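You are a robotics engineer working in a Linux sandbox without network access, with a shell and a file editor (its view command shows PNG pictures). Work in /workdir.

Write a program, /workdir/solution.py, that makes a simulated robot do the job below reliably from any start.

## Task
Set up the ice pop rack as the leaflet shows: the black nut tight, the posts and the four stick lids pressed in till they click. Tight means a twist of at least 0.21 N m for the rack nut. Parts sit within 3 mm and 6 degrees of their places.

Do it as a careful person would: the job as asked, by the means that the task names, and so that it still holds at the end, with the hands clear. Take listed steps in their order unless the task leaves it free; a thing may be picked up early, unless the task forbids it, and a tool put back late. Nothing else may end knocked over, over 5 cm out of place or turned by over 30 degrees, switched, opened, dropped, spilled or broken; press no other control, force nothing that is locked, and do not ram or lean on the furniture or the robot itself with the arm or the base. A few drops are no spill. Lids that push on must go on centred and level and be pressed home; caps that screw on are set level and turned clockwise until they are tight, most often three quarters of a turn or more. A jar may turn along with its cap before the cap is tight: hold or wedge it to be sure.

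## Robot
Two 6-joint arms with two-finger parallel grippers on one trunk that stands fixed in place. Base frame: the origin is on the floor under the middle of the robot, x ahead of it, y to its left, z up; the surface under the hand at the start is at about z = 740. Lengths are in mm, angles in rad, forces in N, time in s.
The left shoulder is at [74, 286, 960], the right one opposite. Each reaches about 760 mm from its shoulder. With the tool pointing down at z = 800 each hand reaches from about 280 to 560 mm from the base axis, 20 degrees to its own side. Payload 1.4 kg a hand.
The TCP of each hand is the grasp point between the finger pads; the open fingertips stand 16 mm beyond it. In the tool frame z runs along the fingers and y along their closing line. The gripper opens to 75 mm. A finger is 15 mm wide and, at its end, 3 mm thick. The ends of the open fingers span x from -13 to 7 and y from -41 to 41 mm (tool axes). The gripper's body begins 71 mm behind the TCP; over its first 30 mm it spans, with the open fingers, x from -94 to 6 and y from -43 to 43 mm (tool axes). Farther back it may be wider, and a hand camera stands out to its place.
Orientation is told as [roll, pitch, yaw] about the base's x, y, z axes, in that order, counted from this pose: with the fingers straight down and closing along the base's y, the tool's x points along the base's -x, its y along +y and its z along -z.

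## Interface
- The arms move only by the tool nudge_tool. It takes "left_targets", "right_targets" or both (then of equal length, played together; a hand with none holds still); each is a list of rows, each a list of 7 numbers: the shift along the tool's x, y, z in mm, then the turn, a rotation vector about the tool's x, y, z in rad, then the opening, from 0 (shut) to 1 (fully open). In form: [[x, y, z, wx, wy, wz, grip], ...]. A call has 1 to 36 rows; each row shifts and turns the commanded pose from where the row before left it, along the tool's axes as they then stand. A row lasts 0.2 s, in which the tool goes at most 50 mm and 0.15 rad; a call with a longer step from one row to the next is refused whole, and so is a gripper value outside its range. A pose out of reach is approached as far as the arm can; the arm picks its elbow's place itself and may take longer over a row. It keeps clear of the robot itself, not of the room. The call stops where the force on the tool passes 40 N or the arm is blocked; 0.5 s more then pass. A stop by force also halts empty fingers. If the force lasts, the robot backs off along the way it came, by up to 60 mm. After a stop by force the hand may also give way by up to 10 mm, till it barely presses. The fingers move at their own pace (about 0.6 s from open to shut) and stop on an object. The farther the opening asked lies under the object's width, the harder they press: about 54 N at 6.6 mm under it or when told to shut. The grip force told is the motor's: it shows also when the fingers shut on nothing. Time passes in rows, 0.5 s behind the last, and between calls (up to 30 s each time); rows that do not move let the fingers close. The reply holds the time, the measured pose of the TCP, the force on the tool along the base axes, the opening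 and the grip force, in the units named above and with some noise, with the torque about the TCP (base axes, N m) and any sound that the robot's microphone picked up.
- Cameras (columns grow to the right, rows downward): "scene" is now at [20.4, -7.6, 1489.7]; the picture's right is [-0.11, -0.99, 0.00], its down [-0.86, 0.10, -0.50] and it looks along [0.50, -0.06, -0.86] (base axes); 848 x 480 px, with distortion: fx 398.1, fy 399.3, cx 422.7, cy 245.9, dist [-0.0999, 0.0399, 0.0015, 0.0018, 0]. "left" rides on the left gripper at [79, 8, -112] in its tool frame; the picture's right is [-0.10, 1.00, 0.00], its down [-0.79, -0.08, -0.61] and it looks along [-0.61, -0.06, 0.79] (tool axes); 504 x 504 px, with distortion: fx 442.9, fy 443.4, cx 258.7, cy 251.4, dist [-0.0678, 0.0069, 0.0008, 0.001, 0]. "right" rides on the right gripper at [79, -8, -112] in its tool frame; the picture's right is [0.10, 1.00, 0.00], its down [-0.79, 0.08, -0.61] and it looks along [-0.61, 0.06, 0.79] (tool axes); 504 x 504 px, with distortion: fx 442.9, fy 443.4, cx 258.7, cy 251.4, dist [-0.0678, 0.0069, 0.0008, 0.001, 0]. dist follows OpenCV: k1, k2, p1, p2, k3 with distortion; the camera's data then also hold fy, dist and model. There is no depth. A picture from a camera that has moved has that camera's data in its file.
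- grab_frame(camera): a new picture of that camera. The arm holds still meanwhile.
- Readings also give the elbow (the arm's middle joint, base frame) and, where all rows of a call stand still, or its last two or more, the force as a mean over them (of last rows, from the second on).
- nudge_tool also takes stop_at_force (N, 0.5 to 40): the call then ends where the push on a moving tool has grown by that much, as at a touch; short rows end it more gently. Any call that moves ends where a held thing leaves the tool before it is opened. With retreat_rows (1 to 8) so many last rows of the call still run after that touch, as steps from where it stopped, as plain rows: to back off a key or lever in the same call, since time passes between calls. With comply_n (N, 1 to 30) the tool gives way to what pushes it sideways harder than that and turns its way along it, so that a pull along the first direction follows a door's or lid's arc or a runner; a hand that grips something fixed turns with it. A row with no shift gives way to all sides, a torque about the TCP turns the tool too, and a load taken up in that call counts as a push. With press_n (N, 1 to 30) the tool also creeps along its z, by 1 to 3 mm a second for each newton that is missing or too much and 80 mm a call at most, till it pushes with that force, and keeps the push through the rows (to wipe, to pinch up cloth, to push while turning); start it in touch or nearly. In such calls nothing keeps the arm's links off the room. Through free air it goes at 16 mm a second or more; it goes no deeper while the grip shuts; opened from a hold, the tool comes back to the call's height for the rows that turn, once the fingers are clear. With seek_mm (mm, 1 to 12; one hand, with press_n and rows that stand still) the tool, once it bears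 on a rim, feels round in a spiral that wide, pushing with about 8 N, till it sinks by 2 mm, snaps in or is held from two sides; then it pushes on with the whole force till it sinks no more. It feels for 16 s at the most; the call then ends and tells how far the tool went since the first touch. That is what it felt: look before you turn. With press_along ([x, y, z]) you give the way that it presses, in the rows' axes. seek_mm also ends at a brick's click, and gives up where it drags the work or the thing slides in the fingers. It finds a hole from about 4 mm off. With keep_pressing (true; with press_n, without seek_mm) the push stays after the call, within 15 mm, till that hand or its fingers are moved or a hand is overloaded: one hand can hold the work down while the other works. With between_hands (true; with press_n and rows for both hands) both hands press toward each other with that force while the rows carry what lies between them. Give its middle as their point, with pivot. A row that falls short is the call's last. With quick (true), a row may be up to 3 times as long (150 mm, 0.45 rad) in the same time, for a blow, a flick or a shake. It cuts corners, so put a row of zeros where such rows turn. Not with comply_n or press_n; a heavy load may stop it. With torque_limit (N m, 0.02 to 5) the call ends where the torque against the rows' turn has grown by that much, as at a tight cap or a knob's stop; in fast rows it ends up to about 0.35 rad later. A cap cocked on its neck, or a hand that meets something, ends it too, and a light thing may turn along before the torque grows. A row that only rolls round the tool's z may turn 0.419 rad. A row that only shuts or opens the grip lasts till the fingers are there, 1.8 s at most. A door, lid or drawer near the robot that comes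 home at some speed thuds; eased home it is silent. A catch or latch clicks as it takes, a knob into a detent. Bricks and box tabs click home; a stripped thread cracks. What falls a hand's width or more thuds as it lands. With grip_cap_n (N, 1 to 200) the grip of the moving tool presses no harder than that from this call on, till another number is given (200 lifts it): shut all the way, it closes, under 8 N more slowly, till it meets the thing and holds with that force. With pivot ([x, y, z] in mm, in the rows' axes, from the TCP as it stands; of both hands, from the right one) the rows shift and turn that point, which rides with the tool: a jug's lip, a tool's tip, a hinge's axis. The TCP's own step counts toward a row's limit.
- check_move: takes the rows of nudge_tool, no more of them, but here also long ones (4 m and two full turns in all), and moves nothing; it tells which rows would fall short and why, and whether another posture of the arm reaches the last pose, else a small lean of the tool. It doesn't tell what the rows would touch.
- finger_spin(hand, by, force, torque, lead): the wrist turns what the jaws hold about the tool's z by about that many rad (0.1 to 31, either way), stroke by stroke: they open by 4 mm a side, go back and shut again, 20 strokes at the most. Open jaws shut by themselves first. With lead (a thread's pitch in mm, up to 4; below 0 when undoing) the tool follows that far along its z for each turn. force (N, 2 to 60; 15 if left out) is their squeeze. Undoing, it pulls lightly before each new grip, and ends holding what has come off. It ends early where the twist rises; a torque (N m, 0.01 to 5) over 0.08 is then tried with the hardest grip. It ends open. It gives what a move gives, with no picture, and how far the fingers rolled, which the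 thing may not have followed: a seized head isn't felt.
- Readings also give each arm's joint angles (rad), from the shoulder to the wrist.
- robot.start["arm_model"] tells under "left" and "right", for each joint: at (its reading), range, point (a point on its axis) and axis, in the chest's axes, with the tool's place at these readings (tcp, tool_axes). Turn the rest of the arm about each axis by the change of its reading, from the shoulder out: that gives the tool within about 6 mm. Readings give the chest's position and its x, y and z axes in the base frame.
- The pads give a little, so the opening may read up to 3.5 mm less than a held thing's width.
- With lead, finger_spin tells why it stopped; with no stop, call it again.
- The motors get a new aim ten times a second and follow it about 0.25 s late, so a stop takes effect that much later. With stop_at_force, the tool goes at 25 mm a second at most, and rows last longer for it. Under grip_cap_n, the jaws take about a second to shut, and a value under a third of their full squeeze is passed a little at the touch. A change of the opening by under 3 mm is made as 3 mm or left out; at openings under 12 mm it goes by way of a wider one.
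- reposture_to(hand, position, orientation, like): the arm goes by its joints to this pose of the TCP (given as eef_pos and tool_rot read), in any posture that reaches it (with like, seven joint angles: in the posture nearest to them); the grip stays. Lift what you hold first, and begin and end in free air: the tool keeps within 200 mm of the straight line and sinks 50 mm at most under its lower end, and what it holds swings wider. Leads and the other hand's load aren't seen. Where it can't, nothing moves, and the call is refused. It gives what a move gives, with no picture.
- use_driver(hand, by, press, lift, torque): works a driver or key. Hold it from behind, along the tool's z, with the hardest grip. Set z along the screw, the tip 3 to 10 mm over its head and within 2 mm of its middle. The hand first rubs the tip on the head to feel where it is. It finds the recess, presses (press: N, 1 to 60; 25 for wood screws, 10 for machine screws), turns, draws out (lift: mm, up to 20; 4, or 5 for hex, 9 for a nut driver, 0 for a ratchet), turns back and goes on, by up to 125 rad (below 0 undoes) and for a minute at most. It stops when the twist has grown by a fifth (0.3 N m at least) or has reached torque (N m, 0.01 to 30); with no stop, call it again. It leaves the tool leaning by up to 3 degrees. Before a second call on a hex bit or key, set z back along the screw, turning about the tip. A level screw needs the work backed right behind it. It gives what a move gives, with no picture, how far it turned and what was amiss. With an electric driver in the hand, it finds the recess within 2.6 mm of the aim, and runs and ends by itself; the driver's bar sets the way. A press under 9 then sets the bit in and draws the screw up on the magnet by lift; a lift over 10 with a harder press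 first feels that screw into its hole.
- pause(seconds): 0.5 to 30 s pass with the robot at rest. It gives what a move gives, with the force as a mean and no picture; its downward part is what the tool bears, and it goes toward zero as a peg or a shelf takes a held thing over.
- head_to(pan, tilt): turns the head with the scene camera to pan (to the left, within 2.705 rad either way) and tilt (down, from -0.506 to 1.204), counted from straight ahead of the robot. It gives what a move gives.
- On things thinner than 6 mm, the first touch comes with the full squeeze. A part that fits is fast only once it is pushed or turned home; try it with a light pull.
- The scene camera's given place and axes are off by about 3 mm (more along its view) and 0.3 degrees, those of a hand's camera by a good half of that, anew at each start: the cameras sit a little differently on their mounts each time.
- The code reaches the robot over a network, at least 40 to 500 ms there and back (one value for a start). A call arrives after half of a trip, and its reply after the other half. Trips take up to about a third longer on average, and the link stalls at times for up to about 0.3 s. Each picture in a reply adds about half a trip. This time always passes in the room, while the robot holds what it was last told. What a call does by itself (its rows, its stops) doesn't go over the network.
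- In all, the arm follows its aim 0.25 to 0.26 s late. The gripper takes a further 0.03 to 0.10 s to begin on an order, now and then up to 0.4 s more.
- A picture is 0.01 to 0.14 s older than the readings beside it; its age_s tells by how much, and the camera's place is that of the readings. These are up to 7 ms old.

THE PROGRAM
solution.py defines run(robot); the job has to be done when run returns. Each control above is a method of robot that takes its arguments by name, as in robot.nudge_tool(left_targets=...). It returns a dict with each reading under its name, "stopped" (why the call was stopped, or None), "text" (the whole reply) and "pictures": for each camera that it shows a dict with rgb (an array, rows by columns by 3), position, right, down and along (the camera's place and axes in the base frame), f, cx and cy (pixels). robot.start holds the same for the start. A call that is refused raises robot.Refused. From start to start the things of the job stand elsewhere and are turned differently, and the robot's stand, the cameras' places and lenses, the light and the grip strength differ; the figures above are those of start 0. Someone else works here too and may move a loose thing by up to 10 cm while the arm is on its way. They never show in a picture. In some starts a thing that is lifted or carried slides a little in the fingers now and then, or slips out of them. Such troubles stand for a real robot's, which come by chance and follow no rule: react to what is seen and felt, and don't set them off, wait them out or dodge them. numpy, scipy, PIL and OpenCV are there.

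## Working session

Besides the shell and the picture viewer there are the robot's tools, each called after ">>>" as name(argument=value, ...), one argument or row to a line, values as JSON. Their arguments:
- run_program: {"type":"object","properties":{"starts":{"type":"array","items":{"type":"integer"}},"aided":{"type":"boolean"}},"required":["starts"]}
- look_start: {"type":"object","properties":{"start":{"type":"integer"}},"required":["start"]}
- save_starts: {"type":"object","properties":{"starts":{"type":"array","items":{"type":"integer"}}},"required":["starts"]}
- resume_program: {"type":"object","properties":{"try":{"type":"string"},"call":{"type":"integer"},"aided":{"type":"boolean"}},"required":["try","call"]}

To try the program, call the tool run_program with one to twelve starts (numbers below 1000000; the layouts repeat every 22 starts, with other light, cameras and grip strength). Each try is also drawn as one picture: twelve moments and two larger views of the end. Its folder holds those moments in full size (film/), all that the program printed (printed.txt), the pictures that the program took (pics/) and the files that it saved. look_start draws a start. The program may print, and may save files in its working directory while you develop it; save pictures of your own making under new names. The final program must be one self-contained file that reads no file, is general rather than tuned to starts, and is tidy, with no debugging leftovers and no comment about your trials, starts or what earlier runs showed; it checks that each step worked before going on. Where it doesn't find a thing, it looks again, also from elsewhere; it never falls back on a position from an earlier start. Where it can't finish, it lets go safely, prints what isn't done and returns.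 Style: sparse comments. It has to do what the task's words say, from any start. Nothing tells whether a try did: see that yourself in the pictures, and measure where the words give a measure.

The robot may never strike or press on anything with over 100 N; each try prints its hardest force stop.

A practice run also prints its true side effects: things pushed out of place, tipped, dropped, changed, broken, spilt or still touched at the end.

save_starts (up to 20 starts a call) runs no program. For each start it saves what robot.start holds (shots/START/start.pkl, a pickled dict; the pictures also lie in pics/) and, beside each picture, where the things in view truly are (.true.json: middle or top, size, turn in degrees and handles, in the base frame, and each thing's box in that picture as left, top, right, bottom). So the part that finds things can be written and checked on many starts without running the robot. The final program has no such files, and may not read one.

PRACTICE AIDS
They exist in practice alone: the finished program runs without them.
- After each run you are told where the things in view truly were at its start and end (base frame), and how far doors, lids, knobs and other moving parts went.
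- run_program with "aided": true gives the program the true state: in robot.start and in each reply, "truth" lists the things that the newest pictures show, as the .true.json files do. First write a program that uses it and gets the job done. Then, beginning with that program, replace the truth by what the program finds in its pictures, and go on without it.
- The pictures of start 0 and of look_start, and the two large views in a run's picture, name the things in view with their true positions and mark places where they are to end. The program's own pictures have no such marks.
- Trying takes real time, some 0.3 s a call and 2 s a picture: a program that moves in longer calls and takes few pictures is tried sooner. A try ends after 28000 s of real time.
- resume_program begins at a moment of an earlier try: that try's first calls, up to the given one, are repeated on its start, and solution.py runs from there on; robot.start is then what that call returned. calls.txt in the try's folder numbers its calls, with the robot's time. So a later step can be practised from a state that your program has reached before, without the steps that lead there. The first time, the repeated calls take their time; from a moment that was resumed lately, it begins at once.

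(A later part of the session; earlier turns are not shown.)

```bash
cd /workdir; cat src/f_world.py
```

```text
# ---------------------------------------------------------------- the world

FIT_FLOOR = np.r_[0.3, 0.3, 0.3, rad([0.25, 0.25, 0.15])]
ON_TABLE = np.r_[60, 60, 0.3, rad([0.1, 0.1, 15])]
STANDING = np.r_[12, 12, 4, rad([0.3, 0.3, 15])]
LYING = np.r_[12, 12, 4, rad([7, 7, 12])]
ROUGHLY = np.r_[4, 4, 3, rad([2, 2, 2])]
SHIFTED = np.r_[1, 1, 1, rad([1.2, 1.2, 1.2])]
GRIPPED = np.r_[2, 1, 2, rad([2, 3, 2])]
SLID = np.r_[4, 1.5, 4, rad([2.5, 3.5, 2.5])]
CREPT = np.r_[0.8, 0.4, 0.8, rad([0.6, 1.2, 0.6])]
BUMPED = np.r_[0.7, 0.7, 0, rad([0, 0, 0.3])]
SLIPPED = np.r_[6, 6, 6, rad([7, 7, 7])]
FALLEN = np.r_[5, 5, 9, rad([7, 7, 2])]
SHOVED = np.r_[45, 45, 0.3, rad([0.1, 0.1, 10])]
GOOD, FAIR, FAINT = 0.62, 0.5, 0.35


class Thing:
    """A thing with its pose: in the base frame, or in the tool's frame while an arm holds it."""

    def __init__(self, kind, pose, slot):
        self.kind, self.shape, self.tint = kind, SHAPES[kind], TINTS.get(kind, "solid")
        self.pose, self.slot, self.holder, self.floor = pose, slot, None, TABLE

    def place(self):
        return self.holder.tool() @ self.pose if self.holder else self.pose

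    def middle(self):
        return apply(self.place(), self.shape.middle)

    def scatter(self, spread):
        """The covariance of a nudge with this spread; a held thing turns about the pads."""
        lever = np.eye(6)
        if self.holder:
            lever[:3, 3:] = np.cross(np.eye(3), apply(self.pose, self.shape.middle) - PAD).T
        return (lever * np.square(spread)) @ lever.T

    def grounded(self):
        """The pose, raised if it would sink into what it lies on."""
        return shift(z=max(self.floor - apply(self.pose, self.shape.corners)[:, Z].min(), 0)) @ self.pose


class World:
    """The arms' errors and the things' poses, estimated together by one Kalman filter."""

    def __init__(self, robot):
        self.robot, self.rng = robot, np.random.default_rng(0)
        self.arms = [Arm(robot, name) for name in ("left", "right")]
        self.covariance = np.diag(np.tile(ERROR_SPREAD, 2) ** 2)
        self.things, self.seated, self.lost = [], [], {}
        self.scenery = blind_heights()

    def all(self, kind):
        return [thing for thing in self.things if thing.kind == kind]

    @property
    def rack(self):
        return self.all("base")[0]

    def seat(self, kind, x):
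        return self.rack.pose @ shift(x, 0, SEATS[kind].z)

    def open_seats(self, kind):
        return [x for x in SEATS[kind].xs if (kind, x) not in self.seated]

    def short_of(self, kind):
        return len(self.all(kind)) < (len(self.open_seats(kind)) if kind in SEATS else 1)

    def holders(self, kind):
        """Where a part can stand off the rack: the host, the pose on it, and how deep it sits."""
        if kind == "plate":
            return [(rest, shift(z=REST), 5) for rest in self.all("plate rest")]
        if kind == "post":
            return [(board, shift(*at, 9.4), 10) for board in self.all("mold board") for at in HOLDERS]
        return [(board, shift(*at, 64.8) @ spin(Z, turn), 51) for board in self.all("lid board")
                for at in TUBES for turn in headings(kind, np.eye(4), 12) if "lid" in kind]

    def standing(self, kind):
        """The hosts and poses of a part that stands in a holder or, when its turn has come, loose in a seat."""
        places = [(host, host.pose @ local) for host, local, _ in self.holders(kind)]
        if kind == next(filter(self.open_seats, SEATS)):
            places += [(self.rack, self.seat(kind, x) @ shift(z=SEATS[kind].drop / 2)) for x in self.open_seats(kind)]
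        return places

    def sits(self, thing, x):
        miss = offset(thing.shape, self.seat(thing.kind, x), thing.pose)
        return norm(miss[:3]) < 3 and lean(thing.pose) < rad(5)

    def join(self, thing, x):
        """Makes a seated part a piece of the rack."""
        self.seated.append((thing.kind, x))
        self.forget(thing)
        self.rack.shape = rack_shape(self.seated)

    def add(self, kind, pose, spread, parent=None):
        taken = {thing.slot[0] for thing in self.things}
        first = min(set(range(2 * len(ERROR_MEAN), len(self.covariance) + 1, 6)) - taken)
        thing = Thing(kind, pose, first + np.arange(6))
        self.covariance = np.pad(self.covariance, (0, max(first + 6 - len(self.covariance), 0)))
        self.things.append(thing)
        self.reset(thing, pose, spread, parent)
        return thing

    def forget(self, thing):
        self.things.remove(thing)
        if thing.holder:
            thing.holder.held = None

    def lose(self, thing):
        self.lost[thing.kind] = thing.middle()
        self.forget(thing)

    def attach(self, arm, thing, grasp):
        """Puts a part into the hand; the jaws have centred it and turned it into line."""
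        thing.holder, arm.held, arm.grasp, arm.held_width = arm, thing, grasp, arm.width
        arm.taken = arm.squared(inv(arm.tool()) @ thing.grounded())
        self.reset(thing, arm.taken, GRIPPED)

    def detach(self, arm, pose, host):
        thing = arm.held
        thing.holder, arm.held, thing.shape, thing.floor = None, None, SHAPES[thing.kind], TABLE
        self.reset(thing, pose, ROUGHLY if host is self.rack else SLIPPED * 0.7, host)

    def reset(self, thing, pose, spread, parent=None):
        """Starts the estimate of a thing afresh, tied to a parent if it has one."""
        thing.pose = pose
        link = np.eye(len(self.covariance))
        link[thing.slot] = 0
        if parent:
            link[thing.slot, parent.slot] = 1
            link[np.ix_(thing.slot[:3], parent.slot[3:])] = np.cross(np.eye(3), thing.middle() - parent.middle()).T
        self.covariance = link @ self.covariance @ link.T
        self.loosen(thing, spread)

    def loosen(self, thing, spread):
        self.covariance[np.ix_(thing.slot, thing.slot)] += thing.scatter(spread)

    def attend(self, view):
        """Moves the local part of the arm's error to the posture of a view."""
        arm = view.arm
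        kept, slot = arm.nearness(view.q), arm.slot[LOCAL]
        arm.error[LOCAL] *= kept
        arm.anchor = view.q
        self.covariance[slot] *= kept
        self.covariance[:, slot] *= kept
        self.covariance[slot, slot] += (1 - kept**2) * ERROR_SPREAD[LOCAL] ** 2
        view.refresh()

    def link(self, view, thing):
        """How the filter's state nudges a thing against the camera."""
        rows, arm = np.zeros((6, len(self.covariance))), view.arm
        camera = arm.sensitivity(view.q, thing.middle())
        if thing.holder:
            rows[:, arm.slot[LENS]] = -camera[:, LENS]
            rows[:, thing.slot] = np.kron(np.eye(2), arm.tool()[:3, :3])
        else:
            rows[:, arm.slot], rows[:, thing.slot] = -camera, np.eye(6)
        return rows

    def in_front(self, view, shape, pose, but=None):
        """The things that may hide some of a shape from the camera."""
        sight = apply(pose, shape.middle) - view.eye
        near = []
        for other in self.things:
            to_other = other.middle() - view.eye
            apart_by = np.arccos(np.clip(unit(sight) @ unit(to_other), -1, 1))
            if other is not but and apart_by < 1.1 * (shape.radius / norm(sight) + other.shape.radius / norm(to_other)):
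                near.append((other.shape, other.place()))
        return near

    def fit(self, view, thing, spread=0.0, pose=None):
        """Fits a thing near its pose, or near another, within the filter's doubt and a further spread."""
        pose, rows = thing.place() if pose is None else pose, self.link(view, thing)
        own = rows[:, thing.slot]
        doubt = rows @ self.covariance @ rows.T + own @ thing.scatter(spread) @ own.T + np.diag(FIT_FLOOR**2)
        others = self.in_front(view, thing.shape, pose, thing)
        return view.locate(thing.shape, thing.tint, pose, doubt, others, self.rng)

    def update(self, view, thing, fit):
        """Takes a fit into the filter; False if it is too far from what was expected."""
        seen = view.into @ fit.pose
        information = np.linalg.solve(np.eye(6) + fit.information * FIT_FLOOR**2, fit.information)
        total = np.zeros(len(self.covariance))
        for attempt in range(4):
            rows, miss = self.link(view, thing), offset(thing.shape, thing.place(), view.camera @ seen)
            weight = np.linalg.solve(np.eye(6) + information @ rows @ self.covariance @ rows.T, information)
            if attempt == 0 and miss @ weight @ miss > 40:
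                return False
            gain = self.covariance @ rows.T @ weight
            step = gain @ (miss + rows @ total) - total
            total += step
            for arm in self.arms:
                arm.error += step[arm.slot]
            for other in self.things:
                other.pose = nudged(other.shape, other.pose, step[other.slot])
            view.refresh()
            if norm((rows @ step) / FIT_FLOOR) < 8:
                break
        self.covariance -= gain @ rows @ self.covariance
        self.covariance = (self.covariance + self.covariance.T) / 2
        view.used[thing] = fit.score
        return True

    def digest(self, views, things):
        """Uses every clear sighting of the things in the views."""
        for view in views:
            self.attend(view)
            for thing in things:
                if thing not in view.used:
                    fit = self.fit(view, thing)
                    if fit.score > FAIR and fit.share > 0.3:
                        self.update(view, thing, fit)

    def find_flat(self, kind, views):
        """Finds the base, the plate or a board by its footprint."""
        maps = []
        for view in views:
            self.attend(view)
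            maps.append(view.ground())
        if kind == "base":
            leads = [(*lead, view) for view, ground in zip(views, maps) for lead in footprints(kind, ground)]
        else:
            known = relief([thing for thing in self.things if thing.tint == "solid"])[::2, ::2] > TABLE
            ground = np.sum(maps, 0) / (np.abs(maps).sum(0) + np.float32(0.1)) * ~known
            leads = [(match, pose, view) for match, pose in footprints(kind, ground)
                     for view in self.facing(views, kind, pose)]
        best, least = (0.0,), GOOD if kind == "base" else FAIR
        for _, pose, view in sorted(leads, key=lambda lead: -lead[0])[:5]:
            for turn in (0, np.pi)[:1 + (kind == "mold board")]:
                thing = self.add(kind, pose @ spin(Z, turn), ON_TABLE * [0.15, 0.15, 1, 1, 1, 0.2])
                self.attend(view)
                fit = self.fit(view, thing)
                self.forget(thing)
                if fit.score > least and fit.share > 0.45 and fit.score + 0.3 * fit.share > best[0]:
                    best = (fit.score + 0.3 * fit.share, thing.pose, view, view.into @ fit.pose, fit)
        if not best[0]:
            return None
        _, pose, view, seen, fit = best
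        thing = self.add(kind, pose, ON_TABLE)
        self.attend(view)
        self.update(view, thing, fit._replace(pose=view.camera @ seen))
        self.digest(views, [thing])
        return thing

    def facing(self, views, kind, pose, count=2):
        shares = [view.outline(SHAPES[kind], pose, [], 80)[1] for view in views]
        return [views[k] for k in np.argsort(shares)[::-1][:count]]

    def covered(self, view, kind):
        """Where known things show in the colour of a kind."""
        mask = np.zeros_like(view.clear)
        for thing in self.things:
            if thing.kind == kind:
                mask |= view.silhouette(thing.shape, thing.place())
        for x in set(SEATS[kind].xs) - set(self.open_seats(kind)):
            mask |= view.silhouette(SHAPES[kind], self.seat(kind, x))
        return grow(mask, 3)

    def outlines(self, view):
        """Where the edges of the known things show."""
        mask = np.zeros_like(view.clear)
        for thing in self.things:
            outline = view.outline(thing.shape, thing.place(), [], 2000)[0]
            u, v = np.int32(view.pixels(apply(thing.place(), outline.points))).T
            mask[v, u] = True
        return grow(mask, 4)

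    def find_parts(self, kind, views, tumbled, floor):
        """Finds parts of a kind as patches of their colour that nothing known accounts for."""
        tint, tried = TINTS[kind], set()
        while True:
            blobs, known = [], {}
            for view in views:
                self.attend(view)
                known[view] = self.covered(view, kind)
                blobs += [blob for blob in view.blobs(kind, view.tints[tint] & ~known[view])
                          if self.on_table(blob.point) and (view, *blob.centre) not in tried]
            for view, centre, _, _ in sorted(blobs, key=lambda blob: -blob.merit):
                tried.add((view, *centre))
                self.attend(view)
                guesses = view.guesses(kind, centre, view.tints[tint], view.clear & ~known[view], tumbled, floor)
                guesses += [pose for _, pose in self.standing(kind)
                            if lookup(view.silhouette(SHAPES[kind], pose), centre)]
                if self.identify(kind, view, guesses, views):
                    break
            else:
                return

    def identify(self, kind, view, guesses, views, least=GOOD):
        """Adds a part by the guess that fits the view well and the other views best; False if there is none."""
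        def refined(view, pose, spread):
            others = self.in_front(view, shape, pose)
            return view.refine(shape, TINTS.get(kind, "solid"), pose, pose, np.diag(spread**2), others, 7)

        shape, space, best = SHAPES[kind], Space(relief(self.things)), (0.0, None)
        for guess in guesses:
            fit = refined(view, guess, settled(kind, guess)[1])
            new = all(norm(offset(shape, thing.pose, fit.pose)[:3]) > 10 for thing in self.all(kind))
            if new and fit.score > FAIR and fit.share > 0.42 and self.framed(view, kind, fit.pose):
                rest = self.facing([other for other in views if other is not view], kind, fit.pose)
                fits = [fit] + [refined(other, fit.pose, ROUGHLY) for other in rest]
                score, rank = np.average([(f.score, f.rank) for f in fits], 0, [f.share**2 for f in fits])
                balls = carry(fit.pose, shape.balls)
                sunk = 2.5 * np.maximum(space.floor(balls) - balls[:, Z], 0).mean()
                unsupported = max(space.gap(balls, 2) - 2, TABLE - 2 - balls[:, Z].min(), sunk)
                bonus = 0.03 * (guess[Z, Z] > 0.9) - 0.012 * unsupported
                if score + bonus > least and rank + bonus > best[0]:
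                    best = (rank + bonus, fit.pose)
        if best[0]:
            thing = self.add(kind, *settled(kind, best[1]))
            self.digest([view, *views], [thing])
            thing.floor = space.floor(apply(thing.pose, shape.corners)).min()
        return best[0] > 0

    def framed(self, view, kind, pose):
        """Whether a part is on the table; a colourless one also has to show against the table or known things."""
        if not self.on_table(apply(pose, SHAPES[kind].middle)):
            return False
        own = view.silhouette(SHAPES[kind], pose)
        around, known = grow(own, 14) & ~grow(own, 4) & view.clear, ~view.tints["grey"]
        for thing in self.things:
            known |= view.silhouette(thing.shape, thing.place())
        return (around & ~grow(known, 2)).sum() <= {"post": 0.2, "nut": 0.5}.get(kind, 1) * around.sum()

    def look(self, arm):
        """Takes a picture and brings everything in it up to date."""
        view = View(arm, arm.picture())
        self.attend(view)
        doubtful = []
        for thing in sorted(self.things, key=lambda thing: -thing.shape.radius):
            if thing.holder is arm:
                self.track(view, thing)
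            elif thing.kind != "plate rest" and not thing.holder:
                fit = self.fit(view, thing)
                if fit.share > 0.15 and not (fit.score > FAIR and self.update(view, thing, fit)):
                    doubtful.append((thing, fit))
        for thing, fit in doubtful:
            if fit.share > 0.3 and not self.regain(view, thing, fit) and self.missing(view, thing, fit):
                self.lose(thing)
        return view

    def track(self, view, thing):
        """Follows a held part, which may have slid or turned in the jaws."""
        def merit(other):
            shown = min(other.share / max(fit.share, 0.25) + 0.2, 1)
            return other.rank * shown * min(other.area / max(fit.area, taken.area, 1) + 0.25, 1)

        arm = thing.holder
        thing.shape = held_shape(thing.kind, round(arm.width * 5) / 5)
        self.loosen(thing, CREPT)
        fit, taken = self.fit(view, thing), self.fit(view, thing, GRIPPED, arm.tool() @ arm.taken)
        starts = arm.tool() @ about(PAD, spin(Y, np.linspace(-0.4, 0.4, 5))) @ arm.squared(thing.pose)
        wide = max((self.fit(view, thing, SLID, pose) for pose in starts), key=merit)
        wide = max(wide, self.fit(view, thing, GRIPPED, wide.pose), key=merit)
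        other, margin = max((taken, 0.015), (wide, 0.06), key=lambda item: merit(item[0]) - item[1])
        if merit(other) - margin > merit(fit) and other.score > FAIR and other.share > 0.25:
            self.reset(thing, inv(arm.tool()) @ other.pose, GRIPPED)
            fit = other
        if fit.share > 0.15 and fit.score > FAIR:
            self.update(view, thing, fit)
        elif fit.share > 0.3 and self.missing(view, thing, fit):
            raise Setback(f"the {thing.kind} has turned in the hand")

    def confirm(self, view, thing):
        """Finds a part afresh if a close view does not bear it out; it stays if nothing fits better."""
        kind, known = thing.kind, thing in self.things
        if known and kind == "post" and lean(thing.pose) < 0.5:
            return
        if known and kind in ("post", "nut"):
            self.turn_round(view, thing)
        if kind in TINTS and view.used.get(thing, 0) < GOOD:
            likely = known and self.fit(view, thing).score > (FAIR if kind == "post" else FAINT)
            if known:
                self.lose(thing)
            count = len(self.things)
            self.find(kind, [view])
            if len(self.things) == count and likely:
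                self.things.append(thing)
                self.reset(thing, thing.pose, ROUGHLY)

    def turn_round(self, view, thing):
        """Turns a post or the nut end for end if it fits better so; a hub that shows is easily overlooked."""
        reverse = thing.pose @ about(thing.shape.middle, spin(X, np.pi))
        spread, margin = SHIFTED, 0.03
        if thing.kind == "nut":
            spread, margin = ROUGHLY, 0.16 * unit(thing.middle() - view.eye) @ thing.pose[:3, Z]
        old, new = (self.fit(view, thing, spread, pose) for pose in (thing.pose, reverse))
        if new.score > FAINT and new.rank > old.rank + margin:
            self.reset(thing, reverse, ROUGHLY)
            self.update(view, thing, new)

    def regain(self, view, thing, old):
        """Looks for a thing somewhat away from where it was."""
        for spread in (SLIPPED,) if thing.kind in TINTS else (SLIPPED, SHOVED):
            if lean(thing.pose) < 0.02:
                spread = np.minimum(spread, ON_TABLE)
            fit = self.fit(view, thing, spread)
            if fit.score > max(GOOD, old.score - 0.03) and fit.share > 0.3:
                self.loosen(thing, spread)
                return self.update(view, thing, fit)
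        return False

    def missing(self, view, thing, fit):
        """Whether the picture shows that a thing is not where it was."""
        if thing.kind == "post" and fit.share > 0.6 and fit.score < 0.2:
            return True
        pose = thing.place()
        points = apply(pose, thing.shape.balls[:, :3])
        for other, at in self.in_front(view, thing.shape, pose, thing):
            points = points[~other.hides(apply(inv(at), points), apply(inv(at), view.eye))]
        uv = view.pixels(points)
        uv = uv[lookup(grow(view.silhouette(thing.shape, pose), -2) & view.clear, uv)]
        return len(uv) > 8 and lookup(view.tints[thing.tint], uv).mean() < 0.45 and thing.kind != "base"

    def find_standing_posts(self, views):
        """Finds the posts that stand in holders or sockets; from straight above they look like the rims."""
        for host, pose in self.standing("post"):
            if self.short_of("post") and all(apart(pose, post.pose)[0] > 20 for post in self.all("post")):
                post, scores, lengths = self.add("post", pose, SHIFTED * 0.6, host), [0.0], [15.0]
                for view in self.facing(views, "post", pose, 4):
                    self.attend(view)
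                    fit = self.fit(view, post)
                    scores.append(fit.score)
                    axis = view.pixels(apply(pose, post.shape.middles))
                    lengths.append(norm(np.ptp(axis, axis=0)) * (fit.share > 0.5))
                if np.average(scores, weights=np.square(lengths)) < FAINT:
                    self.forget(post)

    def find_loose_posts(self, views):
        """Finds lying posts by the streaks of light along them, and upright ones by their round shoulders."""
        body = np.transpose(lattice(np.arange(-32, 33), np.arange(-9, 10), [0]))
        circle, space = np.c_[ring(8.8), np.zeros(RING)], Space(relief(self.things))
        for guesses, height, points, tangents, count, least in (
                (View.lying, TABLE + 13, body, np.tile([1, 0, 0], (len(body), 1)), 45, 0.48),
                (View.on_end, TABLE + 82, circle, np.cross(circle, [0, 0, 1]), 1, 0.4)):
            leads = []
            for view in views if self.short_of("post") else []:
                self.attend(view)
                grain = view.grain_map(grow(view.tints["grey"], 2) & ~self.outlines(view), height)[0]
                found = traces(grain, points, tangents, 1, count)
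                leads += [(match, shift(z=height) @ pose, view) for match, pose in found
                          if match > least and self.on_table(pose[:3, 3])]
            for _, pose, view in sorted(leads, key=lambda lead: -lead[0])[:6]:
                self.attend(view)
                if self.short_of("post") and not lookup(self.covered(view, "post"), view.pixels(pose[:3, 3])):
                    floor = space.floor(pose[:3, 3])
                    self.identify("post", view, guesses(view, pose, floor), views, FAIR if floor > TABLE else GOOD)

    def find_fallen_plate(self, views):
        """Finds the plate by its edges, at whatever height it has come to rest."""
        shape, leads = SHAPES["plate"], []
        edges = shape.outline(np.array([0, 0, 1e4]), 2e-4)
        for height in TABLE + np.array([7, 19, 40, 65, 95]):
            maps = []
            for view in views:
                self.attend(view)
                maps.append(view.grain_map(view.clear, height))
            grain, seen = (np.sum(a, 0) for a in zip(*maps))
            found = traces(grain / (seen[..., None] + 0.3), edges.points, edges.tangents, 2)[:3]
            leads += [(match, shift(z=height - 5) @ pose) for match, pose in found if self.on_table(pose[:3, 3])]
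        for _, pose in sorted(leads, key=lambda lead: -lead[0])[:6]:
            view = self.facing(views, "plate", pose)[0]
            self.attend(view)
            others = self.in_front(view, shape, pose)
            guesses = [view.locate(shape, "solid", pose, np.diag(FALLEN**2), others, self.rng).pose for _ in range(4)]
            if self.identify("plate", view, guesses, views):
                return

    def find(self, kind, views):
        if kind == "post":
            self.find_standing_posts(views)
            self.find_loose_posts(views)
        elif kind in TINTS:
            for tumbled, floor in ((False, 3), (True, 5), (True, 95)):
                if self.short_of(kind):
                    self.find_parts(kind, views, tumbled, TABLE + floor)
        elif self.short_of(kind) and kind == "plate" and self.all("plate rest"):
            self.find_fallen_plate(views)
        elif self.short_of(kind):
            thing = self.find_flat(kind, views)
            if thing and kind == "plate":
                self.add("plate rest", thing.pose @ shift(z=-REST), np.zeros(6), thing)

    def map_scenery(self, views):
        """Takes what stands behind the rack, and was never seen as bare table, as a steep wall."""
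        bare = grow(relief(self.things)[::2, ::2] > TABLE, 3)
        for view in views:
            self.attend(view)
            bare |= view.ground() < 0
        unknown = grow(grow(~bare, -6), 6) & (CELLS[::2, ::2, X] > self.rack.middle()[X] + 120)
        rows = np.arange(len(unknown))[:, None]
        behind_foot = (rows - np.maximum.accumulate(rows * ~unknown)) * 2 * CELL
        heights = np.minimum(TABLE + 30 * unknown + 4 * behind_foot, 1020)
        self.scenery = np.maximum(robot_heights(), np.float32(np.kron(heights, np.ones((2, 2)))))

    def space(self, without=(), rack=None, least=0.0):
        """The obstacles, if need be with another shape for the rack or a least height all over the table."""
        heights = np.maximum(self.scenery.clip(least), relief([thing for thing in self.things if thing not in without]))
        return Space(stamp(heights, rack, self.rack.pose) if rack else heights)

    def in_the_way(self, shape, pose, but, margin=4.0):
        """The loose parts that touch a shape, or lie over it."""
        raised = inv(shift(z=np.arange(0.0, 90, 6)) @ pose)
        return [thing for thing in self.things if thing.kind in SEATS and thing is not but and not thing.holder
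                and norm(thing.middle() - apply(pose, shape.middle)) < shape.radius + thing.shape.radius + 90
                and shape.clearance(carry(raised @ thing.pose, thing.shape.balls)).min() < margin]

    def neighbours(self, thing):
        """The loose parts near a part, nearest first."""
        distances = {other: norm(other.middle() - thing.middle()) for other in self.things if other.kind in TINTS}
        return [other for other in sorted(distances, key=distances.get) if 0 < distances[other] < 130]

    def brink(self, points):
        """The cost of being so near the table's edge that a falling part might tumble over it."""
        away = points - self.rack.middle()
        return np.maximum(np.maximum(-away[..., X] - 40, np.abs(away[..., Y]) - 520), 0) / 60

    def on_table(self, point):
        rack = self.rack.middle()
        return -215 < point[X] - rack[X] < 330 and abs(point[Y] - rack[Y]) < 700


def relief(things):
    """The height map of the table with those of the things that no hand holds."""
    heights = np.full(GRID, TABLE, np.float32)
    for thing in things:
        if not thing.holder:
            heights = stamp(heights, thing.shape, thing.pose)
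    return heights


def settled(kind, pose):
    """A pose and its spread; what nearly stands on end does so exactly."""
    if kind == "plate":
        return pose, SLIPPED / 2
    if abs(pose[Z, Z]) < np.cos(rad(14)):
        return pose, LYING
    upright = align(pose[:3, Z], [0, 0, np.sign(pose[Z, Z])])
    return about(apply(pose, SHAPES[kind].middle), upright) @ pose, STANDING
```

```bash
cd /workdir; cat src/h_job.py
```

```text
# ---------------------------------------------------------------- the job

BOARDS = ("base", "mold board", "lid board", "plate")
WHOLE_TABLE = np.transpose(lattice(np.arange(200.0, 760, 40), np.arange(-660.0, 640, 40), [TABLE + 10]))
TOUCH, HARDEST = 10, 35
NUT_LEAD, NUT_TWIST, NUT_STEP = 1.25, 0.42, 0.035


def vantages(arm, space, rng):
    """Random free postures in which the camera looks down, and the camera's poses."""
    q = rng.uniform([-0.9, -0.5, 0.6, -0.6, 0.5, -1.9], [1.1, 1.1, 2.5, 1.45, 2.64, 1.9], (5000, 6))
    eyes = arm.frames(q)[:, 6] @ arm.eye()
    keep = (eyes[:, Z, :3] @ [0, -0.15, 1] < -0.65) & (eyes[:, Z, 3] > 900)
    keep[keep] = space.gap(arm.balls(q[keep], hand_balls(OPEN)), 25) > 25
    return q[keep], eyes[keep]


def sight(arm, eyes, points, space):
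    """How well each camera pose shows each point, from 0 to 1."""
    local = apply(inv(eyes), points)
    seen = lookup(clear_pixels(arm, OPEN, 22), project(arm.lens, local))
    e, p = np.nonzero(seen)
    seen[e, p] = space.in_sight(points[p], eyes[e, :3, 3])
    distance = norm(local, axis=-1)
    steepness = (eyes[:, None, Z, 3] - points[:, Z]) / distance
    return seen * np.minimum(330 / distance, 1) * np.clip(2.5 * steepness - 1, 0, 1)


def pecks(kind):
    """Small offsets at which a part feels for an opening."""
    k = np.arange(10)
    radius, turn = 1.2 * np.sqrt(k), rad(0.45 if kind == "plate" else 1.5) * ((k + 1) // 2) * (-1) ** k
    return shift(radius * np.cos(2.4 * k), radius * np.sin(2.4 * k)) @ spin(Z, turn * (not is_round(kind)))


class Job:
    def __init__(self, robot):
        self.world = World(robot)
        self.taboo, self.searches = [], {}

    # ------------------------------------------------------------ moving

    def drive(self, arm, q):
        if not arm.held:
            arm.opening = OPEN
        space, rng = self.world.space(), self.world.rng
        route = arm.held and space.route(arm, q, arm.hand(0.13), rng) or space.route(arm, q, arm.hand(), rng)
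        if route is None:
            raise Setback(f"the {arm.name} arm finds no free way")
        arm.travel(route)

    def park(self, but=None):
        for arm in self.world.arms:
            if arm is not but and norm(arm.q - PARKED) > 0.3:
                self.drive(arm, PARKED)

    def go(self, arm, q):
        self.park(arm)
        self.drive(arm, q)

    def withdraw(self, arm):
        """Backs the hand out along its fingers, or lifts what it holds."""
        tool = arm.tool()
        goals = (shift(z=np.arange(90.0, 0, -10)) @ tool if arm.held else tool @ shift(z=np.arange(-APPROACH, 0, 10)))
        for goal in goals[slack(arm.rough_joints(goals)) > 0.04][:1]:
            arm.slide(goal, 15)

    # ------------------------------------------------------------ finding

    def scan(self, points, count):
        """Takes the pictures that show the points best."""
        world = self.world
        points = points[np.hypot(points[:, X] - 60, np.abs(points[:, Y]) - 300) < 690]
        free = world.space(least=TABLE + 115)
        scene = world.space() if world.things else Space(robot_heights())
        pools = [vantages(arm, free, world.rng) for arm in world.arms]
        shown = [sight(arm, eyes, points, scene) for arm, (_, eyes) in zip(world.arms, pools)]
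        middle = (np.abs(points[:, X] - 440) < 130) & (np.abs(points[:, Y] + 50) < 230)
        need, chosen, views = np.ones(len(points)), ([], []), []
        for k in range(count):
            gains = [s @ need for s in shown]
            if k < 2 and not world.things:
                gains = [s @ (need * middle) * (k == a) for a, s in enumerate(shown)]
            a = np.argmax([gain.max() for gain in gains])
            chosen[a].append(pools[a][0][gains[a].argmax()])
            need *= 1 - np.minimum(1.2 * shown[a][gains[a].argmax()], 0.85)
        for arm, postures in zip(world.arms, chosen):
            while postures:
                self.go(arm, postures.pop(0))
                views.append(world.look(arm))
                postures.sort(key=lambda q: norm(q - arm.q))
        return views

    def survey(self):
        """Looks all over the table and finds the loose parts afresh."""
        world, views = self.world, []
        for count in (12, 8, 8):
            views += self.scan(WHOLE_TABLE, count)
            world.find("base", views)
            if world.things:
                break
        else:
            raise Setback("the base was not found")
        for kind in BOARDS[1:]:
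            world.find(kind, views)
        world.digest(views, [thing for thing in world.things if thing.kind in BOARDS])
        world.things = [thing for thing in world.things if thing.kind not in TINTS]
        for kind in TINTS:
            world.find(kind, views)
        world.map_scenery(views)

    def search(self, kind, rounds):
        """Looks for missing things of a kind, first near where one was lost and then all over the table."""
        world = self.world
        while world.short_of(kind) and self.searches.get(kind, 0) < rounds:
            done = self.searches[kind] = self.searches.get(kind, 0) + 1
            points, count = WHOLE_TABLE, 10
            if kind in world.lost and done < 3:
                points, count = points[norm((points - world.lost[kind])[:, :2], axis=1) < 140 * done], 2 * done
            world.find(kind, self.scan(points, count))
        if not world.short_of(kind):
            self.searches[kind] = 0

    # ------------------------------------------------------------ handling

    def inspect(self, arm):
        """Looks at the part in the hand and at what lies around."""
        if not arm.holding():
            raise Setback(f"the {arm.held.kind} has slipped")
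        self.world.look(arm)

    def pick(self, plan):
        world, arm, thing, planned = self.world, plan.arm, plan.thing, plan.tool()
        self.taboo.append((arm, planned))
        self.go(arm, arm.joints(planned @ shift(z=-APPROACH)))
        world.confirm(world.look(arm), thing)
        distance, angle = apart(planned, plan.tool())
        if thing not in world.things:
            raise Setback(f"the {thing.kind} is not where it was")
        if distance > 8 or angle > rad(10):
            self.taboo.pop()
            raise Setback(f"the {thing.kind} lies otherwise than expected")
        tool, space, width = plan.tool(), world.space([thing]), plan.width + 12 * (plan.skew > 0)
        gaps = [space.gap(arm.balls(arm.rough_joints(tool), hand_balls(width + play)), 0) for play in (7, 18)]
        if gaps[0] < -2:
            raise Setback(f"something stands too close to the {thing.kind}")
        opening = max(width + (14 if gaps[1] > min(gaps[0] - 1, 2) else 7), 12)
        arm.grip(opening)
        arm.reach(tool @ shift(z=-APPROACH), 10, 3.5)
        arm.reach(tool @ shift(z=-20), 10, 1.8)
        if arm.slide(tool, 5, stop_at_force=TOUCH) and apart(arm.tool(), tool)[0] > 3:
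            arm.settle()
            arm.slide(tool, 2, stop_at_force=TOUCH)
        if apart(arm.tool(), tool)[0] > 4:
            raise Setback(f"the fingers do not get round the {thing.kind}")
        arm.grip(0)
        if arm.shut() or not -5 < arm.width - plan.width < 3:
            arm.grip(opening)
            world.lose(thing)
            raise Setback(f"the fingers missed the {thing.kind}")
        self.taboo.pop()
        lift = HOVER if plan.berths[0].holds(thing) else plan.lift()
        world.attach(arm, thing, plan.grasp)
        arm.slide(shift(z=lift) @ arm.tool(), 12)
        self.inspect(arm)

    def put(self, plan, berth, final):
        """Takes the held part to a berth; True if that has seated it."""
        arm, thing = plan.arm, plan.thing
        self.taboo.append((arm, berth.pose @ inv(thing.pose)))
        if not berth.holds(thing):
            if plan.berths[0].holds(thing):
                self.withdraw(arm)
            heights = berth.hover + np.arange(40.0 * (thing.kind == "plate"), -1, -10)
            goals = shift(z=heights) @ berth.pose @ inv(thing.pose)
            self.go(arm, arm.joints(goals[np.argmax(np.minimum(slack(arm.rough_joints(goals)), 0.08))]))
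        arm.heard = ""
        self.lower(arm, berth)
        if final and thing.kind in CLICKING:
            self.press(arm)
        self.taboo.pop()
        arm.relax()
        arm.grip(max(plan.width + 8, 12))
        sunk = SEATS[thing.kind].drop * (berth.host is self.world.rack) * (thing.kind != "nut")
        self.world.detach(arm, shift(z=-sunk) @ berth.pose, berth.host)
        self.withdraw(arm)
        return final or berth.host is self.world.rack and arm.clicked()

    def lower(self, arm, berth):
        """Feeds the held part into a berth, opening by opening."""
        thing = arm.held
        on_stud = thing.kind == "nut" and berth.host is not None

        def over(height):
            return shift(z=height) @ berth.pose @ peck @ inv(thing.pose)

        def height():
            return thing.middle()[Z] - apply(berth.pose, thing.shape.middle)[Z]

        for gate in berth.gates:
            peck, last = np.eye(4), gate == berth.gates[-1]
            if height() > gate + HOVER + 15:
                arm.slide(over(gate + HOVER), 5, stop_at_force=TOUCH)
            for _ in range(3 * (height() > gate + 5)):
                self.inspect(arm)
                hover = over(max(height(), gate + HOVER))
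                distance, angle = apart(arm.tool(), hover)
                if distance < 6 and angle < rad(3):
                    break
                if angle > rad(12):
                    raise Setback(f"the {thing.kind} has turned in the hand")
                arm.reach(hover, 12, 2)
            level = gate + 3
            for k, peck in enumerate(pecks(thing.kind)[:None if berth.host else 1]):
                if k in (1, 5):
                    self.inspect(arm)
                if not arm.reaches(over(level)):
                    continue
                arm.near(over(level), 8, 1.2)
                arm.slide(over(max(gate - 7, -2)), 4, stop_at_force=TOUCH)
                if last and gate > 5 and 1 < height() < gate - 2.5:
                    arm.slide(over(-1), 5, stop_at_force=TOUCH)
                if not arm.holding():
                    raise Setback(f"the {thing.kind} has slipped")
                through, level = height() < (berth.stall if last else gate - 2.5), max(gate, height()) + 3
                if arm.clicked() or through and not on_stud:
                    break
                arm.relax()
                if through and max(height(), 0) / 2 + arm.wiggle() < 8:
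                    break
            else:
                raise Setback(f"the {thing.kind} does not go in")
            if berth.host:
                self.world.loosen(berth.host, BUMPED)

    def press(self, arm):
        """Pushes straight down, harder and harder, until it clicks."""
        start = arm.tool()
        for _ in range(12):
            if arm.clicked() or arm.force[Z] > HARDEST - 3 or apart(start, arm.tool())[0] > 14:
                break
            more = np.r_[0.5 * arm.force[:2], -min(7, HARDEST - arm.force[Z])]
            aim = solve(arm.side, arm.command) + arm.yielding(arm.q, more)
            if not arm.play(paced(straight(arm.command, chain(arm.side, aim)[6]), 6)):
                break
        arm.relax()
        if not arm.clicked():
            raise Setback(f"the {arm.held.kind} does not click")

    def set_down(self, arm):
        """Lays whatever the hand holds on a free place of the table, and the plate on its rest if it can."""
        thing, space = arm.held, self.world.space()
        turns, pitches = lattice(np.arange(12) * np.pi / 6, rad(np.arange(-80, 41, 10)))
        tools = spin(Z, turns) @ spin(Y, pitches) @ DOWN
        middles, balls = apply(tools @ thing.pose, thing.shape.middle), carry(tools, arm.hand())
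        rises = 2 - (balls[..., Z] - balls[..., 3]).min(-1)
        tools = shift(-middles[:, X], -middles[:, Y], rises) @ tools
        spots = free_spots(self.world, space, min(thing.shape.radius + 10, 65))
        spots = spots[np.argsort(norm(spots - thing.middle(), axis=1) + 150 * self.world.brink(spots))[:40]]
        tools = (shift(*spots.T)[:, None] @ tools).reshape(-1, 4, 4)
        tools = tools[space.gap(carry(tools @ thing.pose, thing.shape.balls), 12) > 0]
        if thing.kind == "plate":
            rest = self.world.all("plate rest")[0]
            tools = np.r_[rest.pose @ shift(z=REST + 1) @ symmetries("plate") @ inv(thing.pose), tools]
        middles = apply(tools @ thing.pose, thing.shape.middle)
        costs = rate(arm, space, tools, arm.width, 40, reserve=0) + middles[:, Z] / 5 + self.world.brink(middles)
        costs[:2] -= 10 * (thing.kind == "plate")
        if np.isfinite(costs.min(initial=np.inf)):
            self.go(arm, arm.joints(shift(z=40) @ tools[costs.argmin()]))
        way_down = np.clip(space.gap(arm.balls(arm.q, arm.hand()), 0), 0, 200)
        arm.slide(shift(z=-way_down) @ arm.tool(), 5, stop_at_force=TOUCH)
        self.let_go(arm)

    def let_go(self, arm):
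        self.world.lose(arm.held)
        arm.grip(arm.width + 14)

    def recover(self):
        """Brings the hands back into free air, empty."""
        for arm in self.world.arms:
            if arm.held and arm.shut():
                self.let_go(arm)
            if arm.held:
                self.withdraw(arm)
                self.set_down(arm)
            if self.world.space().gap(arm.balls(arm.q, hand_balls(OPEN)), 3) < 25:
                self.withdraw(arm)

    def hop(self, plan):
        """Moves a part to its next berth; True if that has seated it."""
        self.pick(plan)
        for last in (False, False, True):
            berth, final = plan.berth_for()
            try:
                return self.put(plan, berth, final)
            except Setback:
                if last or not plan.arm.holding():
                    raise
                self.withdraw(plan.arm)
                self.inspect(plan.arm)

    # ------------------------------------------------------------ the nut

    def longest_stroke(self, nut):
        """The arm that can turn the nut farthest in one go, and its tool's poses over the nut."""
        space, turns, strokes = self.world.space([nut]), -np.arange(0, 4 * np.pi, NUT_STEP), []
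        for arm in self.world.arms:
            for pitch in rad([0, -15, -25, -35, -45, -55]):
                poses = pinch(turns, 15, pitch, 7)
                free = rate(arm, space, self.world.rack.pose @ shift(z=96) @ poses, 29, 0, 17) < 0.9
                spans = np.flatnonzero(np.diff(np.r_[0, free, 0])).reshape(-1, 2)
                strokes += [(min(NUT_STEP * (b - a), 3) + 1.5 * pitch, arm, poses[a:b]) for a, b in spans]
        if not strokes:
            raise Setback("the nut is out of reach")
        return max(strokes, key=lambda stroke: stroke[0])[1:]

    def screw(self, nut):
        """Turns the nut down the stud stroke by stroke in a light grip, and makes it tight."""
        world, (arm, poses), seat = self.world, self.longest_stroke(nut), SEATS["nut"].z

        def tools(lower=0.0):
            return world.rack.pose @ shift(z=height - lower) @ poses

        def go_back():
            """Lets go and returns to the start of the stroke; tells how far it had come."""
            k = apart(arm.tool(), tools())[1].argmin()
            arm.grip(46)
            arm.follow(tools()[max(k - 2, 0)::-4])
            arm.reach(tools()[0], 12, 2)
            return k * NUT_STEP

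        height, tight = nut.pose[Z, 3] - world.rack.pose[Z, 3], False
        self.go(arm, arm.joints(tools()[0] @ shift(z=-APPROACH)))
        world.confirm(world.look(arm), nut)
        if nut not in world.things or not seat_berth(world.rack, "nut", 0).holds(nut):
            raise Setback("the nut is not on the stud")
        arm.grip(46)
        arm.reach(tools()[0], 12, 2)
        for _ in range(int(60 / (NUT_STEP * len(poses))) + 6):
            arm.grip(0, 8)
            if not 24 < arm.width < 33:
                arm.grip(46)
                raise Setback("the fingers missed the nut")
            free = arm.follow(tools(1.5)[3::4], torque_limit=0.15)
            height = max(height - NUT_LEAD * go_back() / (2 * np.pi), seat)
            if height == seat or not free:
                tight = self.tighten(arm, tools(1.5))
                if tight:
                    break
                go_back()
        arm.grip(46)
        self.withdraw(arm)
        world.reset(nut, world.rack.pose @ shift(z=height), ROUGHLY, world.rack)
        if not tight:
            raise Setback("the nut does not get tight")
        return arm

    def tighten(self, arm, tools):
        """Turns the nut in short steps in a firm grip, and reads the twist after each; True once it is tight."""
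        arm.grip(0)
        twists = [0.0]
        for k in range(3, len(tools), 3):
            if not arm.follow(tools[[k - 1, k]]):
                break
            twists.append(arm.torque[Z])
            if min(twists[-2:]) > NUT_TWIST or len(twists) > 6 and np.mean(twists[-4:]) < 0.09:
                break
        return min(twists[-2:]) > NUT_TWIST

    # ------------------------------------------------------------ the leaflet's steps

    def plan(self, thing, x, aside=False):
        rack, kind = self.world.rack, thing.kind
        seats = self.world.open_seats(kind) if kind in CLICKING else []
        spare = [seat_berth(rack, kind, at, 2 if at == x else 3) for at in seats]
        spare = [berth for berth in spare if not self.world.in_the_way(thing.shape, berth.pose, thing)]
        return Plan(self.world, thing, self.taboo).solve(seat_berth(rack, kind, x), spare, aside)

    def put_aside(self, things):
        """Moves the first of the parts that can be moved to a free place; True if there was one."""
        for thing in things:
            plan = self.plan(thing, SEATS[thing.kind].xs[0], True)
            if np.isfinite(plan.cost):
                self.hop(plan)
                return True
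        return False

    def cramped(self):
        """The parts that can be fetched well now, but not once the rack is full."""
        near = [thing for thing in self.world.things if thing.kind in TINTS and thing.kind != "post"
                and norm(thing.middle() - self.world.rack.middle()) < 330]
        return [thing for thing in near if Plan(self.world, thing, [], True).picks.min()
                > max(6, Plan(self.world, thing, []).picks.min() + 3)]

    def make_room(self):
        world = self.world
        for _ in range(6):
            if not self.put_aside(world.in_the_way(SHAPES["base"], world.rack.pose, None) or self.cramped()):
                break

    def choose(self, kind):
        """The next part and seat: a part that is in a seat already, else the best part for the worst seat."""
        things, seats = self.world.all(kind), self.world.open_seats(kind)
        for x in seats:
            for thing in things:
                if seat_berth(self.world.rack, kind, x).holds(thing):
                    return thing, x
        if len(things) == len(seats) == 1:
            return things[0], seats[0]
        best = {x: min((self.plan(thing, x).cost, k) for k, thing in enumerate(things)) for x in seats}
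        x = max(seats, key=best.get)
        return things[best[x][1]], x

    def fetch(self, thing, x):
        """Takes a part to its seat, by as many hops as it needs."""
        world, goal = self.world, seat_berth(self.world.rack, thing.kind, x)
        for _ in range(8):
            if thing not in world.things:
                break
            blockers = world.in_the_way(thing.shape, goal.pose, thing)
            if thing.kind == "plate":
                blockers += world.in_the_way(thing.shape, thing.pose, thing)
            if self.put_aside(blockers):
                continue
            plan = self.plan(thing, x)
            if np.isfinite(plan.cost):
                if self.hop(plan):
                    return plan.arm
            elif not self.put_aside(world.neighbours(thing)):
                break
        raise Setback(f"the {thing.kind} cannot be brought to its place")

    def install(self, kind):
        world = self.world
        for other in (*BOARDS[1:], *TINTS):
            self.search(other, 5 if other == kind else 2)
        if not world.all(kind):
            raise Setback(f"a {kind} was not found")
        thing, x = self.choose(kind)
        if kind in CLICKING:
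            self.fetch(thing, x)
            x = min(world.open_seats(kind), key=lambda at: apart(world.seat(kind, at), thing.pose)[0])
        elif kind == "nut":
            if not seat_berth(world.rack, kind, x).holds(thing):
                self.fetch(thing, x)
            self.check(self.screw(thing), thing, x)
        elif not world.sits(thing, x):
            self.check(self.fetch(thing, x), thing, x)
        world.join(thing, x)

    def check(self, arm, thing, x):
        """Makes sure by sight that a part sits in its seat."""
        world = self.world
        if not (thing in world.look(arm).used and world.sits(thing, x)) and thing in world.things:
            self.scan(apply(thing.pose, thing.shape.balls[:, :3]), 2)
        if thing not in world.things or not world.sits(thing, x):
            raise Setback(f"the {thing.kind} does not sit right")

    def persist(self, step, *args):
        """Tries a step again after each setback, and now and then looks at everything afresh."""
        for attempt in range(1, 13):
            try:
                self.recover()
                if attempt % 4 == 0 and step == self.install:
                    self.survey()
                return step(*args)
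            except Setback as setback:
                reason = setback
        raise reason

    def work(self):
        self.persist(self.survey)
        self.persist(self.make_room)
        for kind, seat in SEATS.items():
            for _ in seat.xs:
                self.persist(self.install, kind)


def run(robot):
    job = Job(robot)
    try:
        job.work()
    except Setback as reason:
        undone = [kind for kind in SEATS for _ in job.world.open_seats(kind)]
        print(f"Not done: {', '.join(undone)} ({reason}).")
    try:
        job.persist(job.park)
    except Setback as reason:
        print(f"The arms are not parked ({reason}).")
```

```bash
cd /workdir; cat src/c_arm.py
```

```text
# ---------------------------------------------------------------- arms

OPEN = 75.0
PARKED = np.array([-0.9, -0.1, 1.9, 1.2, np.pi / 2, 0.0])

# How an arm truly differs from its readings: its mount, joint zeros, sag under weight, the camera's
# mount, and a remainder that holds only near the posture of the last picture.
MOUNT, ZEROS, SAG, LENS, LOCAL = slice(0, 6), slice(6, 12), slice(12, 16), slice(16, 22), slice(22, 28)
ERROR_MEAN = np.r_[0, 0, 0, 0, -0.012, 0, np.zeros(6), 0.0007, 0.002, 0.009, 0.016, 0, 0, -1, np.zeros(9)]
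ERROR_SPREAD = np.r_[11, 8, 8, rad([0.4, 0.5, 0.4]), rad([0.7, 0.7, 0.7, 3.2, 3.2, 3.2]), 0.0005, 0.002, 0.005, 0.008,
                     1.2, 1.2, 1.2, rad([0.2] * 3), 0.7, 0.7, 0.7, rad([0.16] * 3)]
JOINT_GIVE = rad([0.13, 0.13, 0.13, 3.5, 3.5, 3.5])  # per N m


def camera_pose(picture):
    u, _, v = np.linalg.svd(np.c_[picture["right"], picture["down"], picture["along"]])
    pose = shift(*picture["position"])
    pose[:3, :3] = u @ v
    return pose


def straight(a, b):
    """Closely spaced poses from a to b."""
    v = untwist(inv(a) @ b)
    return a @ twist(np.linspace(0, 1, int(max(norm(v[:3]) / 2, norm(v[3:]) / 0.006)) + 25)[:, None] * v)


def paced(poses, step):
    """Picks rows from closely spaced poses: at most step mm apart, easing in and out."""
    distance, angle = apart(poses[:-1], poses[1:])
    effort = np.r_[0, np.cumsum(np.maximum(distance, angle * 330))] / step
    if effort[-1] < 0.5:
        return poses[-1:]
    shares = np.cumsum([0.5] + [1] * int(np.ceil(max(effort[-1] - 1.4, 0))) + [0.6, 0.3])
    return poses[np.minimum(np.searchsorted(effort, effort[-1] * shares / shares[-1] - 1e-9), len(poses) - 1)]


def between(a, b, step):
    return np.linspace(a, b, int(np.abs(b - a).max() / step) + 2)


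class Arm:
    def __init__(self, robot, name):
        self.robot, self.name, self.side = robot, name, 1 if name == "left" else -1
        self.slot = np.arange(len(ERROR_MEAN)) + (name == "right") * len(ERROR_MEAN)
        self.heard, self.held_width = "", 0.0
        self.held = self.grasp = self.taken = None
        self.read(robot.start)
        self.command, self.opening = self.pose, OPEN
        self.lead = self.free_lead = np.zeros(6)
        self.lens = robot.start["pictures"][name]
        self.lens_mount, self.lens_offsets = inv(self.pose) @ camera_pose(self.lens), [np.zeros(6)]
        self.error, self.anchor = ERROR_MEAN.copy(), self.q

    def read(self, reply):
        self.pose = shift(*reply[self.name + "_eef_pos"])
        self.pose[:3, :3] = Rotation.from_euler("xyz", reply[self.name + "_tool_rot"]).as_matrix() @ DOWN[:3, :3]
        self.q = solve(self.side, self.pose)
        self.force = np.array(reply[self.name + "_ft_force"], float)
        self.torque = np.array(reply[self.name + "_torque"], float)
        self.width = reply[self.name + "_grip_width"]
        self.stopped = reply.get("stopped") or ""
        self.heard += " ".join(line for line in reply.get("text", "").split("\n") if line.startswith("heard"))

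    def picture(self):
        """Takes a picture; its camera's place also tells where the arm has come to rest."""
        picture = self.robot.grab_frame(camera=self.name)["pictures"][self.name]
        camera = camera_pose(picture)
        self.lens_offsets.append(untwist(inv(self.pose @ self.lens_mount) @ camera))
        self.pose = camera @ inv(self.lens_mount @ twist(np.mean(self.lens_offsets, 0)))
        self.q = solve(self.side, self.pose)
        return picture

    def mount(self):
        return about(shoulder(self.side), twist(self.error[MOUNT]))

    def sag(self, q):
        return np.r_[0, self.error[SAG], 0] * gravity_torques(self.side, q)

    def frames(self, q):
        return self.mount() @ chain(self.side, q + self.error[ZEROS])

    def nearness(self, q):
        return np.exp(-norm(q - self.anchor) / 0.8)

    def local(self, q):
        return self.lens_mount @ twist(self.nearness(q) * self.error[LOCAL]) @ inv(self.lens_mount)

    def tool(self, q=None):
        """The true pose of the tool at the joint readings q."""
        q = self.q if q is None else q
        return self.frames(q + self.sag(q))[6] @ self.local(q)

    def eye(self):
        """The camera's pose in the tool's frame."""
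        return self.lens_mount @ twist(self.error[LENS])

    def sensitivity(self, q, point):
        """How each of the errors shifts and turns a point that rides with the camera."""
        def turning(centres, axes):
            return np.c_[np.cross(axes, point - centres), axes].T

        def floating(pose):
            return np.c_[np.r_[pose[:3, :3], np.zeros((3, 3))], turning(pose[:3, 3], pose[:3, :3].T)]

        joints, camera = turning(*joint_lines(self.side, self.frames(q))), floating(self.tool(q) @ self.eye())
        sagging = (joints * gravity_torques(self.side, q))[:, 1:5]
        return np.c_[floating(shift(*shoulder(self.side))), joints, sagging, camera, camera]

    def rough_joints(self, tools):
        return solve(self.side, inv(self.mount()) @ tools) - self.error[ZEROS]

    def joints(self, tool):
        """The joint readings at which the tool truly has this pose."""
        q = self.rough_joints(tool)
        for _ in range(2):
            q = self.rough_joints(tool @ inv(self.local(q))) - self.sag(q)
        return q

    def reaches(self, tool):
        return slack(self.joints(tool)) > 0

    def balls(self, q, hand):
        """Balls round the forearm and wrist, and those of hand (given in the tool's frame)."""
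        frames = self.frames(q)
        parts = [carry(frames[..., k, :, :], np.array([[*at, r]])) for k, at, r in ARM_BALLS]
        camera = (88, 8 * self.side, -122, 17)
        return np.concatenate(parts + [carry(frames[..., 6, :, :], np.vstack([camera, hand]))], -2)

    def hand(self, sway=0.0):
        """Balls round the hand and what it holds, which may turn in the jaws by so many rad."""
        balls = hand_balls(max(self.width, self.opening))
        if not self.held:
            return balls
        load = carry(self.held.pose, self.held.shape.balls)
        load[:, 3] += sway * np.maximum(norm(load[:, :3] - PAD, axis=1) - 40, 0)
        return np.vstack([balls, load])

    def shut(self):
        return self.width < 0.8

    def holding(self):
        """Whether the jaws still stand as they did on taking the part."""
        return self.held and not self.shut() and abs(self.width - self.held_width) < 5

    def squared(self, pose):
        """A held part's pose, keeping only the slide and the turn that the shut jaws allow."""
        off = untwist(shift(*-PAD) @ pose @ self.grasp @ shift(*PAD))
        return about(PAD, twist(off * [1, 0, 1, 0, 1, 0])) @ inv(self.grasp)

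    def clicked(self):
        return "snap" in self.heard

    def play(self, poses, **options):
        """Commands these poses, one to a row, within the joints' ranges. False if the move was stopped."""
        poses = chain(self.side, np.clip(solve(self.side, np.array(poses)), LOW + 0.005, HIGH - 0.005))[:, 6]
        for first in range(0, len(poses), 36):
            goals = poses[first:first + 36]
            steps = untwist(inv(np.array([self.command, *goals[:-1]])) @ goals)
            rows = [[*step, self.opening / OPEN] for step in steps.tolist()]
            try:
                reply = self.robot.nudge_tool(**{self.name + "_targets": rows}, **options)
            except self.robot.Refused as refusal:
                raise Setback(f"a move was refused: {refusal}") from None
            self.read(reply)
            self.command = self.pose if self.stopped or "out of reach" in reply["text"] else goals[-1]
            if self.stopped:
                return False
        return True

    def travel(self, route):
        """Goes through free air by way of these postures."""
        legs = [chain(self.side, between(a, b, 0.004))[:, 6] for a, b in zip([self.q, *route], route)]
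        fading = np.linspace(1, 0, len(legs[0]))[:, None] * untwist(inv(legs[0][0]) @ self.command)
        goal, legs[0] = legs[-1][-1], legs[0] @ twist(fading)
        self.play([pose for leg in legs for pose in paced(leg, 42)])
        miss = apart(self.pose, goal)[0]
        if miss > (14 if self.held else 8):
            self.command = self.pose
        self.settle()
        self.free_lead = self.lead
        if self.stopped or miss > 30:
            raise Setback(f"the {self.name} arm does not get through")

    def settle(self):
        """Notes how far the command has to lead the tool in free air."""
        self.lead = solve(self.side, self.command) - self.q

    def command_for(self, tool):
        return chain(self.side, self.joints(tool) + self.lead)[6]

    def follow(self, tools, **options):
        return self.play([self.command_for(tool) for tool in tools], **options)

    def slide(self, tool, step=20, **options):
        """Leads the command straight to a true pose, whatever holds the tool back."""
        return self.play(paced(straight(self.command, self.command_for(tool)), step), **options)

    def near(self, tool, step, within):
        """Goes straight to a true pose and corrects until it is about that close; False if it cannot."""
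        if not self.reaches(tool):
            return False
        for _ in range(4):
            distance, angle = apart(self.tool(), tool)
            if distance + 90 * angle < within:
                break
            self.settle()
            if not self.slide(tool, step) or apart(self.command, chain(self.side, self.q + self.free_lead)[6])[0] > 7:
                self.lead = self.free_lead
                self.relax()
                return False
        self.settle()
        return True

    def reach(self, tool, step, within):
        if not self.near(tool, step, within):
            raise Setback(f"the {self.name} arm is held back")

    def relax(self):
        """Takes back the push of a tool that is in touch."""
        self.play(paced(straight(self.command, chain(self.side, self.q + self.lead)[6]), 8))

    def wiggle(self):
        """How far the tool follows a gentle wiggle of 12 mm."""
        middle, ends = shift(z=1) @ self.command, []
        for side in (6, -6, 0):
            self.play(paced(straight(self.command, middle @ shift(y=side)), 4))
            ends.append(self.tool())
        return apart(*ends[:2])[0]

    def grip(self, opening, force=200):
        self.opening = float(np.clip(opening, 0, OPEN))
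        self.play([self.command], grip_cap_n=force)

    def yielding(self, q, force):
        """How far the joints give when the tool pushes with this force."""
        frames = chain(self.side, q)
        points, axes = joint_lines(self.side, frames)
        return JOINT_GIVE * (np.cross(frames[..., 6:, :3, 3] - points, force) * axes).sum(-1) / 1000
```

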